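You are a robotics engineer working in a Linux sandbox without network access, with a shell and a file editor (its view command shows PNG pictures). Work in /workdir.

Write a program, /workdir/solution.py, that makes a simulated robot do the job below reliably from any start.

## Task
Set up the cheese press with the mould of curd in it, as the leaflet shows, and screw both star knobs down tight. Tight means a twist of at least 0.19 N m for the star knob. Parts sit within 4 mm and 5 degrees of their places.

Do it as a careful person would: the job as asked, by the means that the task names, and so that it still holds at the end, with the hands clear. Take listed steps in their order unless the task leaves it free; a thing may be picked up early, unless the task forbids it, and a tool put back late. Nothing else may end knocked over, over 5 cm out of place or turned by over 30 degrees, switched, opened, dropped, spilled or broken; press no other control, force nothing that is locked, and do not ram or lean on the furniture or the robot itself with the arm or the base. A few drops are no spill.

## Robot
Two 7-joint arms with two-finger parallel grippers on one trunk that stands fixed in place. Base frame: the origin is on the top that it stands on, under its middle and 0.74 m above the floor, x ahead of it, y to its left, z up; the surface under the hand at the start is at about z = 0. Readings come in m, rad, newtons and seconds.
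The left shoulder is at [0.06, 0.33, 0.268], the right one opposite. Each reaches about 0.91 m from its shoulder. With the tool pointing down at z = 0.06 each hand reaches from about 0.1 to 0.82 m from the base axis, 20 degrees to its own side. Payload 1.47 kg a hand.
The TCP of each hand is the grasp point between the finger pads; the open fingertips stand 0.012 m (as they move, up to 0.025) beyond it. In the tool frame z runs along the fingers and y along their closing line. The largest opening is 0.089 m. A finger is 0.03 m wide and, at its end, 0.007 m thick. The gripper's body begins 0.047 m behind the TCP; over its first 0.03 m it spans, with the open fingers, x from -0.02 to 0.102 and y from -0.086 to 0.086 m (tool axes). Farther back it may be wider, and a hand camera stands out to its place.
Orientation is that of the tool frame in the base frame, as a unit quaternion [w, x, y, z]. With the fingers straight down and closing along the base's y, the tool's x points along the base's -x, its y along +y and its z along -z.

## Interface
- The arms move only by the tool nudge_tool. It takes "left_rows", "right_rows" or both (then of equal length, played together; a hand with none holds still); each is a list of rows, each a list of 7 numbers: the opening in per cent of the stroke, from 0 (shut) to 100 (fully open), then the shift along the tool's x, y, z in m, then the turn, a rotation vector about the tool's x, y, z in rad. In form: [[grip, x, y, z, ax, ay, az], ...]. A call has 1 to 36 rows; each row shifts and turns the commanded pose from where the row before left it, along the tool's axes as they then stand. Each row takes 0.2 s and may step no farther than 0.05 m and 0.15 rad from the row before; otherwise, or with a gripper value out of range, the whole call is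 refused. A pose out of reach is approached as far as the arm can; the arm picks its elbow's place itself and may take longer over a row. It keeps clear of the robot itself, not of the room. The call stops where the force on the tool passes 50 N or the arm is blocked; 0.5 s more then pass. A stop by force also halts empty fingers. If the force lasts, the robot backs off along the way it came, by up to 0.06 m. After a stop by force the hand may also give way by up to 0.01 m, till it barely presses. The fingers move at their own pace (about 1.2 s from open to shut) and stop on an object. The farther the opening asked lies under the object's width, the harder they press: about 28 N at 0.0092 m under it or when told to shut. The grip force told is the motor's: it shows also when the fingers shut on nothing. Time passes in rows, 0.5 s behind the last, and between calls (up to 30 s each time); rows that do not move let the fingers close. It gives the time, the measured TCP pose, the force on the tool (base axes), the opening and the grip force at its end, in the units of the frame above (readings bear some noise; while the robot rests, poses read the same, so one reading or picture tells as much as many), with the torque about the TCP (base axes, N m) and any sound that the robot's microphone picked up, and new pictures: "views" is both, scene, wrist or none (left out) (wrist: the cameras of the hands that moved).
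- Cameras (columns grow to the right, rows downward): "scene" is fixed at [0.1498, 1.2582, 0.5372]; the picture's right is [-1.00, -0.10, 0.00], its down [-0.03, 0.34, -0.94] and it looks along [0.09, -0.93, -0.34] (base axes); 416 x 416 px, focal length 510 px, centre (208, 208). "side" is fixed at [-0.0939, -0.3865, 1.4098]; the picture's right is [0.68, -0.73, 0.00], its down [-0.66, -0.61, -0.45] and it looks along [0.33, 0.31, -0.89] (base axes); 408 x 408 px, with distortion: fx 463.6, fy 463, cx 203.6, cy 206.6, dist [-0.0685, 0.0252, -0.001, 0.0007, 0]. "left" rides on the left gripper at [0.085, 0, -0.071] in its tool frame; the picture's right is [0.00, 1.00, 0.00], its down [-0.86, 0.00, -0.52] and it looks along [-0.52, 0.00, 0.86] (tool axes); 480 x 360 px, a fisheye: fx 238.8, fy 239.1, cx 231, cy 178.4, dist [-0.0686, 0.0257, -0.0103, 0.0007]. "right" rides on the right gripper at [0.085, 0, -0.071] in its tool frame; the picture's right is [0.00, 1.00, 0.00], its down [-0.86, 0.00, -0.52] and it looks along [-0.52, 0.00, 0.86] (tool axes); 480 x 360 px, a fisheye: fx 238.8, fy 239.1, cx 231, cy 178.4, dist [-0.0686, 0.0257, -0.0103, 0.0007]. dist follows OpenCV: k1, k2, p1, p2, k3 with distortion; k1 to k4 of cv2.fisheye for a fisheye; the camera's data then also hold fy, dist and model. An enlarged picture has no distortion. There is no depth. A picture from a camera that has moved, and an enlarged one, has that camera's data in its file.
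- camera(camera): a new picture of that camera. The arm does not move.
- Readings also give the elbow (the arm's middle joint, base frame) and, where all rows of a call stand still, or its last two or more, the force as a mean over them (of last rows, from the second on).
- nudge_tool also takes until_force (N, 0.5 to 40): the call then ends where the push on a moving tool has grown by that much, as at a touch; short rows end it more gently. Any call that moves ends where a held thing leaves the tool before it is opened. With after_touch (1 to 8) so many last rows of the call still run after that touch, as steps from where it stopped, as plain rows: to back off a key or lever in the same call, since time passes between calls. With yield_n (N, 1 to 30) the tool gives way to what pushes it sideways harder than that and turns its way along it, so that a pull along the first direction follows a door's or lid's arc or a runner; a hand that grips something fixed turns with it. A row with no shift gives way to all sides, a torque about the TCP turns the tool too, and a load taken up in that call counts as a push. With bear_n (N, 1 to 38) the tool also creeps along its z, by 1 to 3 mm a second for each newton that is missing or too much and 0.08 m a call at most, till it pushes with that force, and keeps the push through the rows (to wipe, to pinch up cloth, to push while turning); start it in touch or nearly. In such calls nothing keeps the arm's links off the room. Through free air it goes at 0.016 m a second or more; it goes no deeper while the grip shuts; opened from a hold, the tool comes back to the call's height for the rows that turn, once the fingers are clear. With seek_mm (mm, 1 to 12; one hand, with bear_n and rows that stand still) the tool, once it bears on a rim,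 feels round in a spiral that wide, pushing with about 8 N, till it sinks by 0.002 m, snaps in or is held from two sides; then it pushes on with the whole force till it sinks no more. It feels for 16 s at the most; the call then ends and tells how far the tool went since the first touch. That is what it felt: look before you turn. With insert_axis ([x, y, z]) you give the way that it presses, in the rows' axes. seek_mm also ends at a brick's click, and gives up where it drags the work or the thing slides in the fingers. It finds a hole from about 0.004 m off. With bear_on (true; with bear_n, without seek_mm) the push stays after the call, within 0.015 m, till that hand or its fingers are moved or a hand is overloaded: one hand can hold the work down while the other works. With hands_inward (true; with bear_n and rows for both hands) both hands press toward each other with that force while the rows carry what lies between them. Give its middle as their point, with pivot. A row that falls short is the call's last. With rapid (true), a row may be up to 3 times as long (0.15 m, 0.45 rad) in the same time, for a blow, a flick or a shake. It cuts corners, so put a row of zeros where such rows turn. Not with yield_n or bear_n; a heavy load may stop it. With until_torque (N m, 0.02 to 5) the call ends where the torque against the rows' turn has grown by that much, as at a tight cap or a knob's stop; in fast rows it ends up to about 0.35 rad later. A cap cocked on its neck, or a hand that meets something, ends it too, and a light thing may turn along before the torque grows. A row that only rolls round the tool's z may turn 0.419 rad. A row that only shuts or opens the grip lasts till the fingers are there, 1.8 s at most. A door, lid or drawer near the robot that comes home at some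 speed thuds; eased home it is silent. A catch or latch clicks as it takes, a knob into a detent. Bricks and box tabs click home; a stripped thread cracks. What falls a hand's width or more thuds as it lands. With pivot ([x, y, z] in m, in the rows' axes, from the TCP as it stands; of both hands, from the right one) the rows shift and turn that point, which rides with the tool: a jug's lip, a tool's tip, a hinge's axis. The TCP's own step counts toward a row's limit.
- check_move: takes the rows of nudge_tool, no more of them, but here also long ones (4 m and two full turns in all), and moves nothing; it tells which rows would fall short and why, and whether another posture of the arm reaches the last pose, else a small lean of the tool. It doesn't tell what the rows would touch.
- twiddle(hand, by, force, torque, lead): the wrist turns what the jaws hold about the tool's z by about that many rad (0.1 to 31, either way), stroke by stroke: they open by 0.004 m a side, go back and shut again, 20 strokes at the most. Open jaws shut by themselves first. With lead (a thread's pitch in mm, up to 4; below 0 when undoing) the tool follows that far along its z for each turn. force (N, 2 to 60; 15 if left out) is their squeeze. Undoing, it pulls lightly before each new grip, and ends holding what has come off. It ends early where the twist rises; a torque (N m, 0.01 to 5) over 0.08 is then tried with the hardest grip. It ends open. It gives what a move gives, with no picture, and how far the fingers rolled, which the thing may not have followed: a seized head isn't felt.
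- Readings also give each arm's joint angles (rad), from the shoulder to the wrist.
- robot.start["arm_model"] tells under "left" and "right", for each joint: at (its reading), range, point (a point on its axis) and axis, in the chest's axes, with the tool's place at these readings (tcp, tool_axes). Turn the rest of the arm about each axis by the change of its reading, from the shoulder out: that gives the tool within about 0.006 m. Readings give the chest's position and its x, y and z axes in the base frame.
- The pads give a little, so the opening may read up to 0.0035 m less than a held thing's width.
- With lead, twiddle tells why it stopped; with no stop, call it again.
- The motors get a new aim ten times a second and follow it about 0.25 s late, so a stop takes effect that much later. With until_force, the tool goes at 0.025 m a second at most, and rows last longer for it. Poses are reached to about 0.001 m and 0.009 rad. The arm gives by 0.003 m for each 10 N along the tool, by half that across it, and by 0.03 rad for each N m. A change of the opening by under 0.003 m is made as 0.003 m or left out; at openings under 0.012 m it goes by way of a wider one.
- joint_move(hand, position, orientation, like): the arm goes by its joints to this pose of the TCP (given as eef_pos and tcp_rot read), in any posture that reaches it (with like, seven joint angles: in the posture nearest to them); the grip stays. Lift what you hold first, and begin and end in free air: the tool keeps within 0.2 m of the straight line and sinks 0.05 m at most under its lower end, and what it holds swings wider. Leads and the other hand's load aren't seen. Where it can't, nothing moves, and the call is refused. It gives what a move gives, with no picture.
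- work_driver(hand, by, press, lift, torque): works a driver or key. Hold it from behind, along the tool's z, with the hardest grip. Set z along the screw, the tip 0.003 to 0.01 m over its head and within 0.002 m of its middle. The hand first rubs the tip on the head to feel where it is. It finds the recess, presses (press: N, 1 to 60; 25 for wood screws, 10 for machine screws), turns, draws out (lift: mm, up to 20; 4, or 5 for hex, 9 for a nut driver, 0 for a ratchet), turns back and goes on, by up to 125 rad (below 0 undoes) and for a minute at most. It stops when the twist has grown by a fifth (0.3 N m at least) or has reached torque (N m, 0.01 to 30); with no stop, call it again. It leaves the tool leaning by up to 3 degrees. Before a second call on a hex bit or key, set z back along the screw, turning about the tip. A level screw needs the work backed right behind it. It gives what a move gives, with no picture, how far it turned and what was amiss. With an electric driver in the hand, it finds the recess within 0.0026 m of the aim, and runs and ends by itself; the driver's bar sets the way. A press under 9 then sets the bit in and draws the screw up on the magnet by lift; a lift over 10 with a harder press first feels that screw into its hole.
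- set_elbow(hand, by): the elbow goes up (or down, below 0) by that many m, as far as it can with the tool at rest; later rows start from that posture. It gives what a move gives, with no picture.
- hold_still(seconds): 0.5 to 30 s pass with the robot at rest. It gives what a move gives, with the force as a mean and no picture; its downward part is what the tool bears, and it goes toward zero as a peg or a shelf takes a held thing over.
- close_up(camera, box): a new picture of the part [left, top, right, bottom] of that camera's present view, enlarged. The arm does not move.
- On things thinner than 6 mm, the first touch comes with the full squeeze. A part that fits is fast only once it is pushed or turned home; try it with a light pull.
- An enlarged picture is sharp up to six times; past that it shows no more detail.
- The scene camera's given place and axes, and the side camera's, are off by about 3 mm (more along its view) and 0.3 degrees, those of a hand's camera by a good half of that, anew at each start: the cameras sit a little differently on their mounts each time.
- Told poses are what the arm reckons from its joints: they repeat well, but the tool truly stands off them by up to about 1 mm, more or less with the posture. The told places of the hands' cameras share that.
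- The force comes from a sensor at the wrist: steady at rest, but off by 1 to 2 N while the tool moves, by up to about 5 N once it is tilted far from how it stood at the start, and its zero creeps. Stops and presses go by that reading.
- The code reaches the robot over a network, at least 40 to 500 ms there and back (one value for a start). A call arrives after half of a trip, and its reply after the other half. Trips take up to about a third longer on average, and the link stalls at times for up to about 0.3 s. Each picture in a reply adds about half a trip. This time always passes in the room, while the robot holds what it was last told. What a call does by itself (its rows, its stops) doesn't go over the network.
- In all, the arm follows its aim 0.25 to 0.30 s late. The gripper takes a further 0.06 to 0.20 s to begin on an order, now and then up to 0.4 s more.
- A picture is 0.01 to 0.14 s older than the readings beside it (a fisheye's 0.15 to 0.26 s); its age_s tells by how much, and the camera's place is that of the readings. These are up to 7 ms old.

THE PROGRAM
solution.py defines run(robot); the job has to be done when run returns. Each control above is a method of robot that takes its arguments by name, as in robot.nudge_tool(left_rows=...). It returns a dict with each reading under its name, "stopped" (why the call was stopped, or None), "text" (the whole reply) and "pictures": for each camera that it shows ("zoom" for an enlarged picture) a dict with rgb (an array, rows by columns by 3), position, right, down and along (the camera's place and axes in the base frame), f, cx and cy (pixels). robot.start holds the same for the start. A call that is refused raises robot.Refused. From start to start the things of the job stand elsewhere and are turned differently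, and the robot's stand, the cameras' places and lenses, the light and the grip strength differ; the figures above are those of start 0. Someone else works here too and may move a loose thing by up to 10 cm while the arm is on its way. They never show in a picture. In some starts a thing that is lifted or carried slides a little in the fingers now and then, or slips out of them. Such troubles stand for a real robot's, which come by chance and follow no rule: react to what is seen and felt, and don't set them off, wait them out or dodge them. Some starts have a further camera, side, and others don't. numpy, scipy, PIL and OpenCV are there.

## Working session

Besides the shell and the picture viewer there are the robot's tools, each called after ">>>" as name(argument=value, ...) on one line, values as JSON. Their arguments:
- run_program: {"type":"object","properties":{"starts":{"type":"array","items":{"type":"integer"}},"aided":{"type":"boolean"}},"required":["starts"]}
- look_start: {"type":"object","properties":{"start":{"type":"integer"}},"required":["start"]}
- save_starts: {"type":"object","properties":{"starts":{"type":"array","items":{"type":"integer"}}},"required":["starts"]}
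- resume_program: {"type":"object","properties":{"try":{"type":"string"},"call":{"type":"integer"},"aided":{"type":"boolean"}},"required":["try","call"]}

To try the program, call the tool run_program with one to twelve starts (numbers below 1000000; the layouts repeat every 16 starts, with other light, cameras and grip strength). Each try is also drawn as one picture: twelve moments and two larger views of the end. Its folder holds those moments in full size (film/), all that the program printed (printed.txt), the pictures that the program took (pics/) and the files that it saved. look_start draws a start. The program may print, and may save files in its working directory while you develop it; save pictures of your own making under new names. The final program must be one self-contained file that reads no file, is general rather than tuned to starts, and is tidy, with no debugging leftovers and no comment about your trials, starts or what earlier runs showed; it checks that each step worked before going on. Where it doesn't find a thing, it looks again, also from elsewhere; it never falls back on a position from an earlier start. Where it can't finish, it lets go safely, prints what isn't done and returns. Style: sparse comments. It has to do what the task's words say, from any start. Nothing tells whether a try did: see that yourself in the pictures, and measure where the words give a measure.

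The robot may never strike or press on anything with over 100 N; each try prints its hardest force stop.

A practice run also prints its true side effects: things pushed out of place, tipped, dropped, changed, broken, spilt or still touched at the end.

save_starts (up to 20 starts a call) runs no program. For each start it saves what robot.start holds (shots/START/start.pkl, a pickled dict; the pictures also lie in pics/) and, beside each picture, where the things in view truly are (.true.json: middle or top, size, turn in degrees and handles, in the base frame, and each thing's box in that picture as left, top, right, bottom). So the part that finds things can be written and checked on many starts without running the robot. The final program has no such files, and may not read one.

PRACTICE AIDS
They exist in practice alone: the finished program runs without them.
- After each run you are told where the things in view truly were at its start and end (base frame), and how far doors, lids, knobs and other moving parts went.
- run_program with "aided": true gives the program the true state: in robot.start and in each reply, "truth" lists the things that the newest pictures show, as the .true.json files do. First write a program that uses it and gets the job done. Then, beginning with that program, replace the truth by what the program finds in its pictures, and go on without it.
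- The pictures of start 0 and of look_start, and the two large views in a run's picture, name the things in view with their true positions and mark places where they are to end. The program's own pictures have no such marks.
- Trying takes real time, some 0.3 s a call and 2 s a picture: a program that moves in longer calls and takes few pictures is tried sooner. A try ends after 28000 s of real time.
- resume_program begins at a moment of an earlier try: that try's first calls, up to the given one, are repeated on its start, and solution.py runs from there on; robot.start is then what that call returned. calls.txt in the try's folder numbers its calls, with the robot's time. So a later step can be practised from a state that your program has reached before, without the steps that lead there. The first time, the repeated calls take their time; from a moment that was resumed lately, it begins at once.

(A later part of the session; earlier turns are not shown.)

View /workdir/m.png

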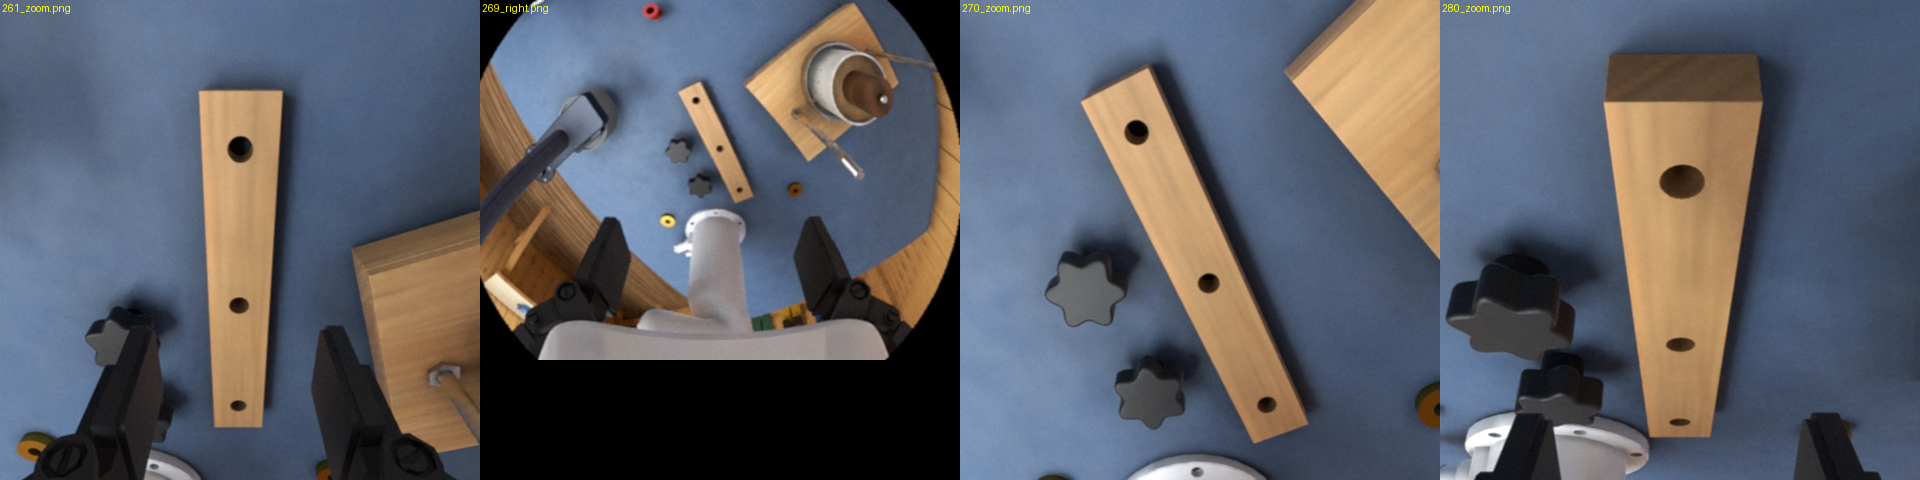

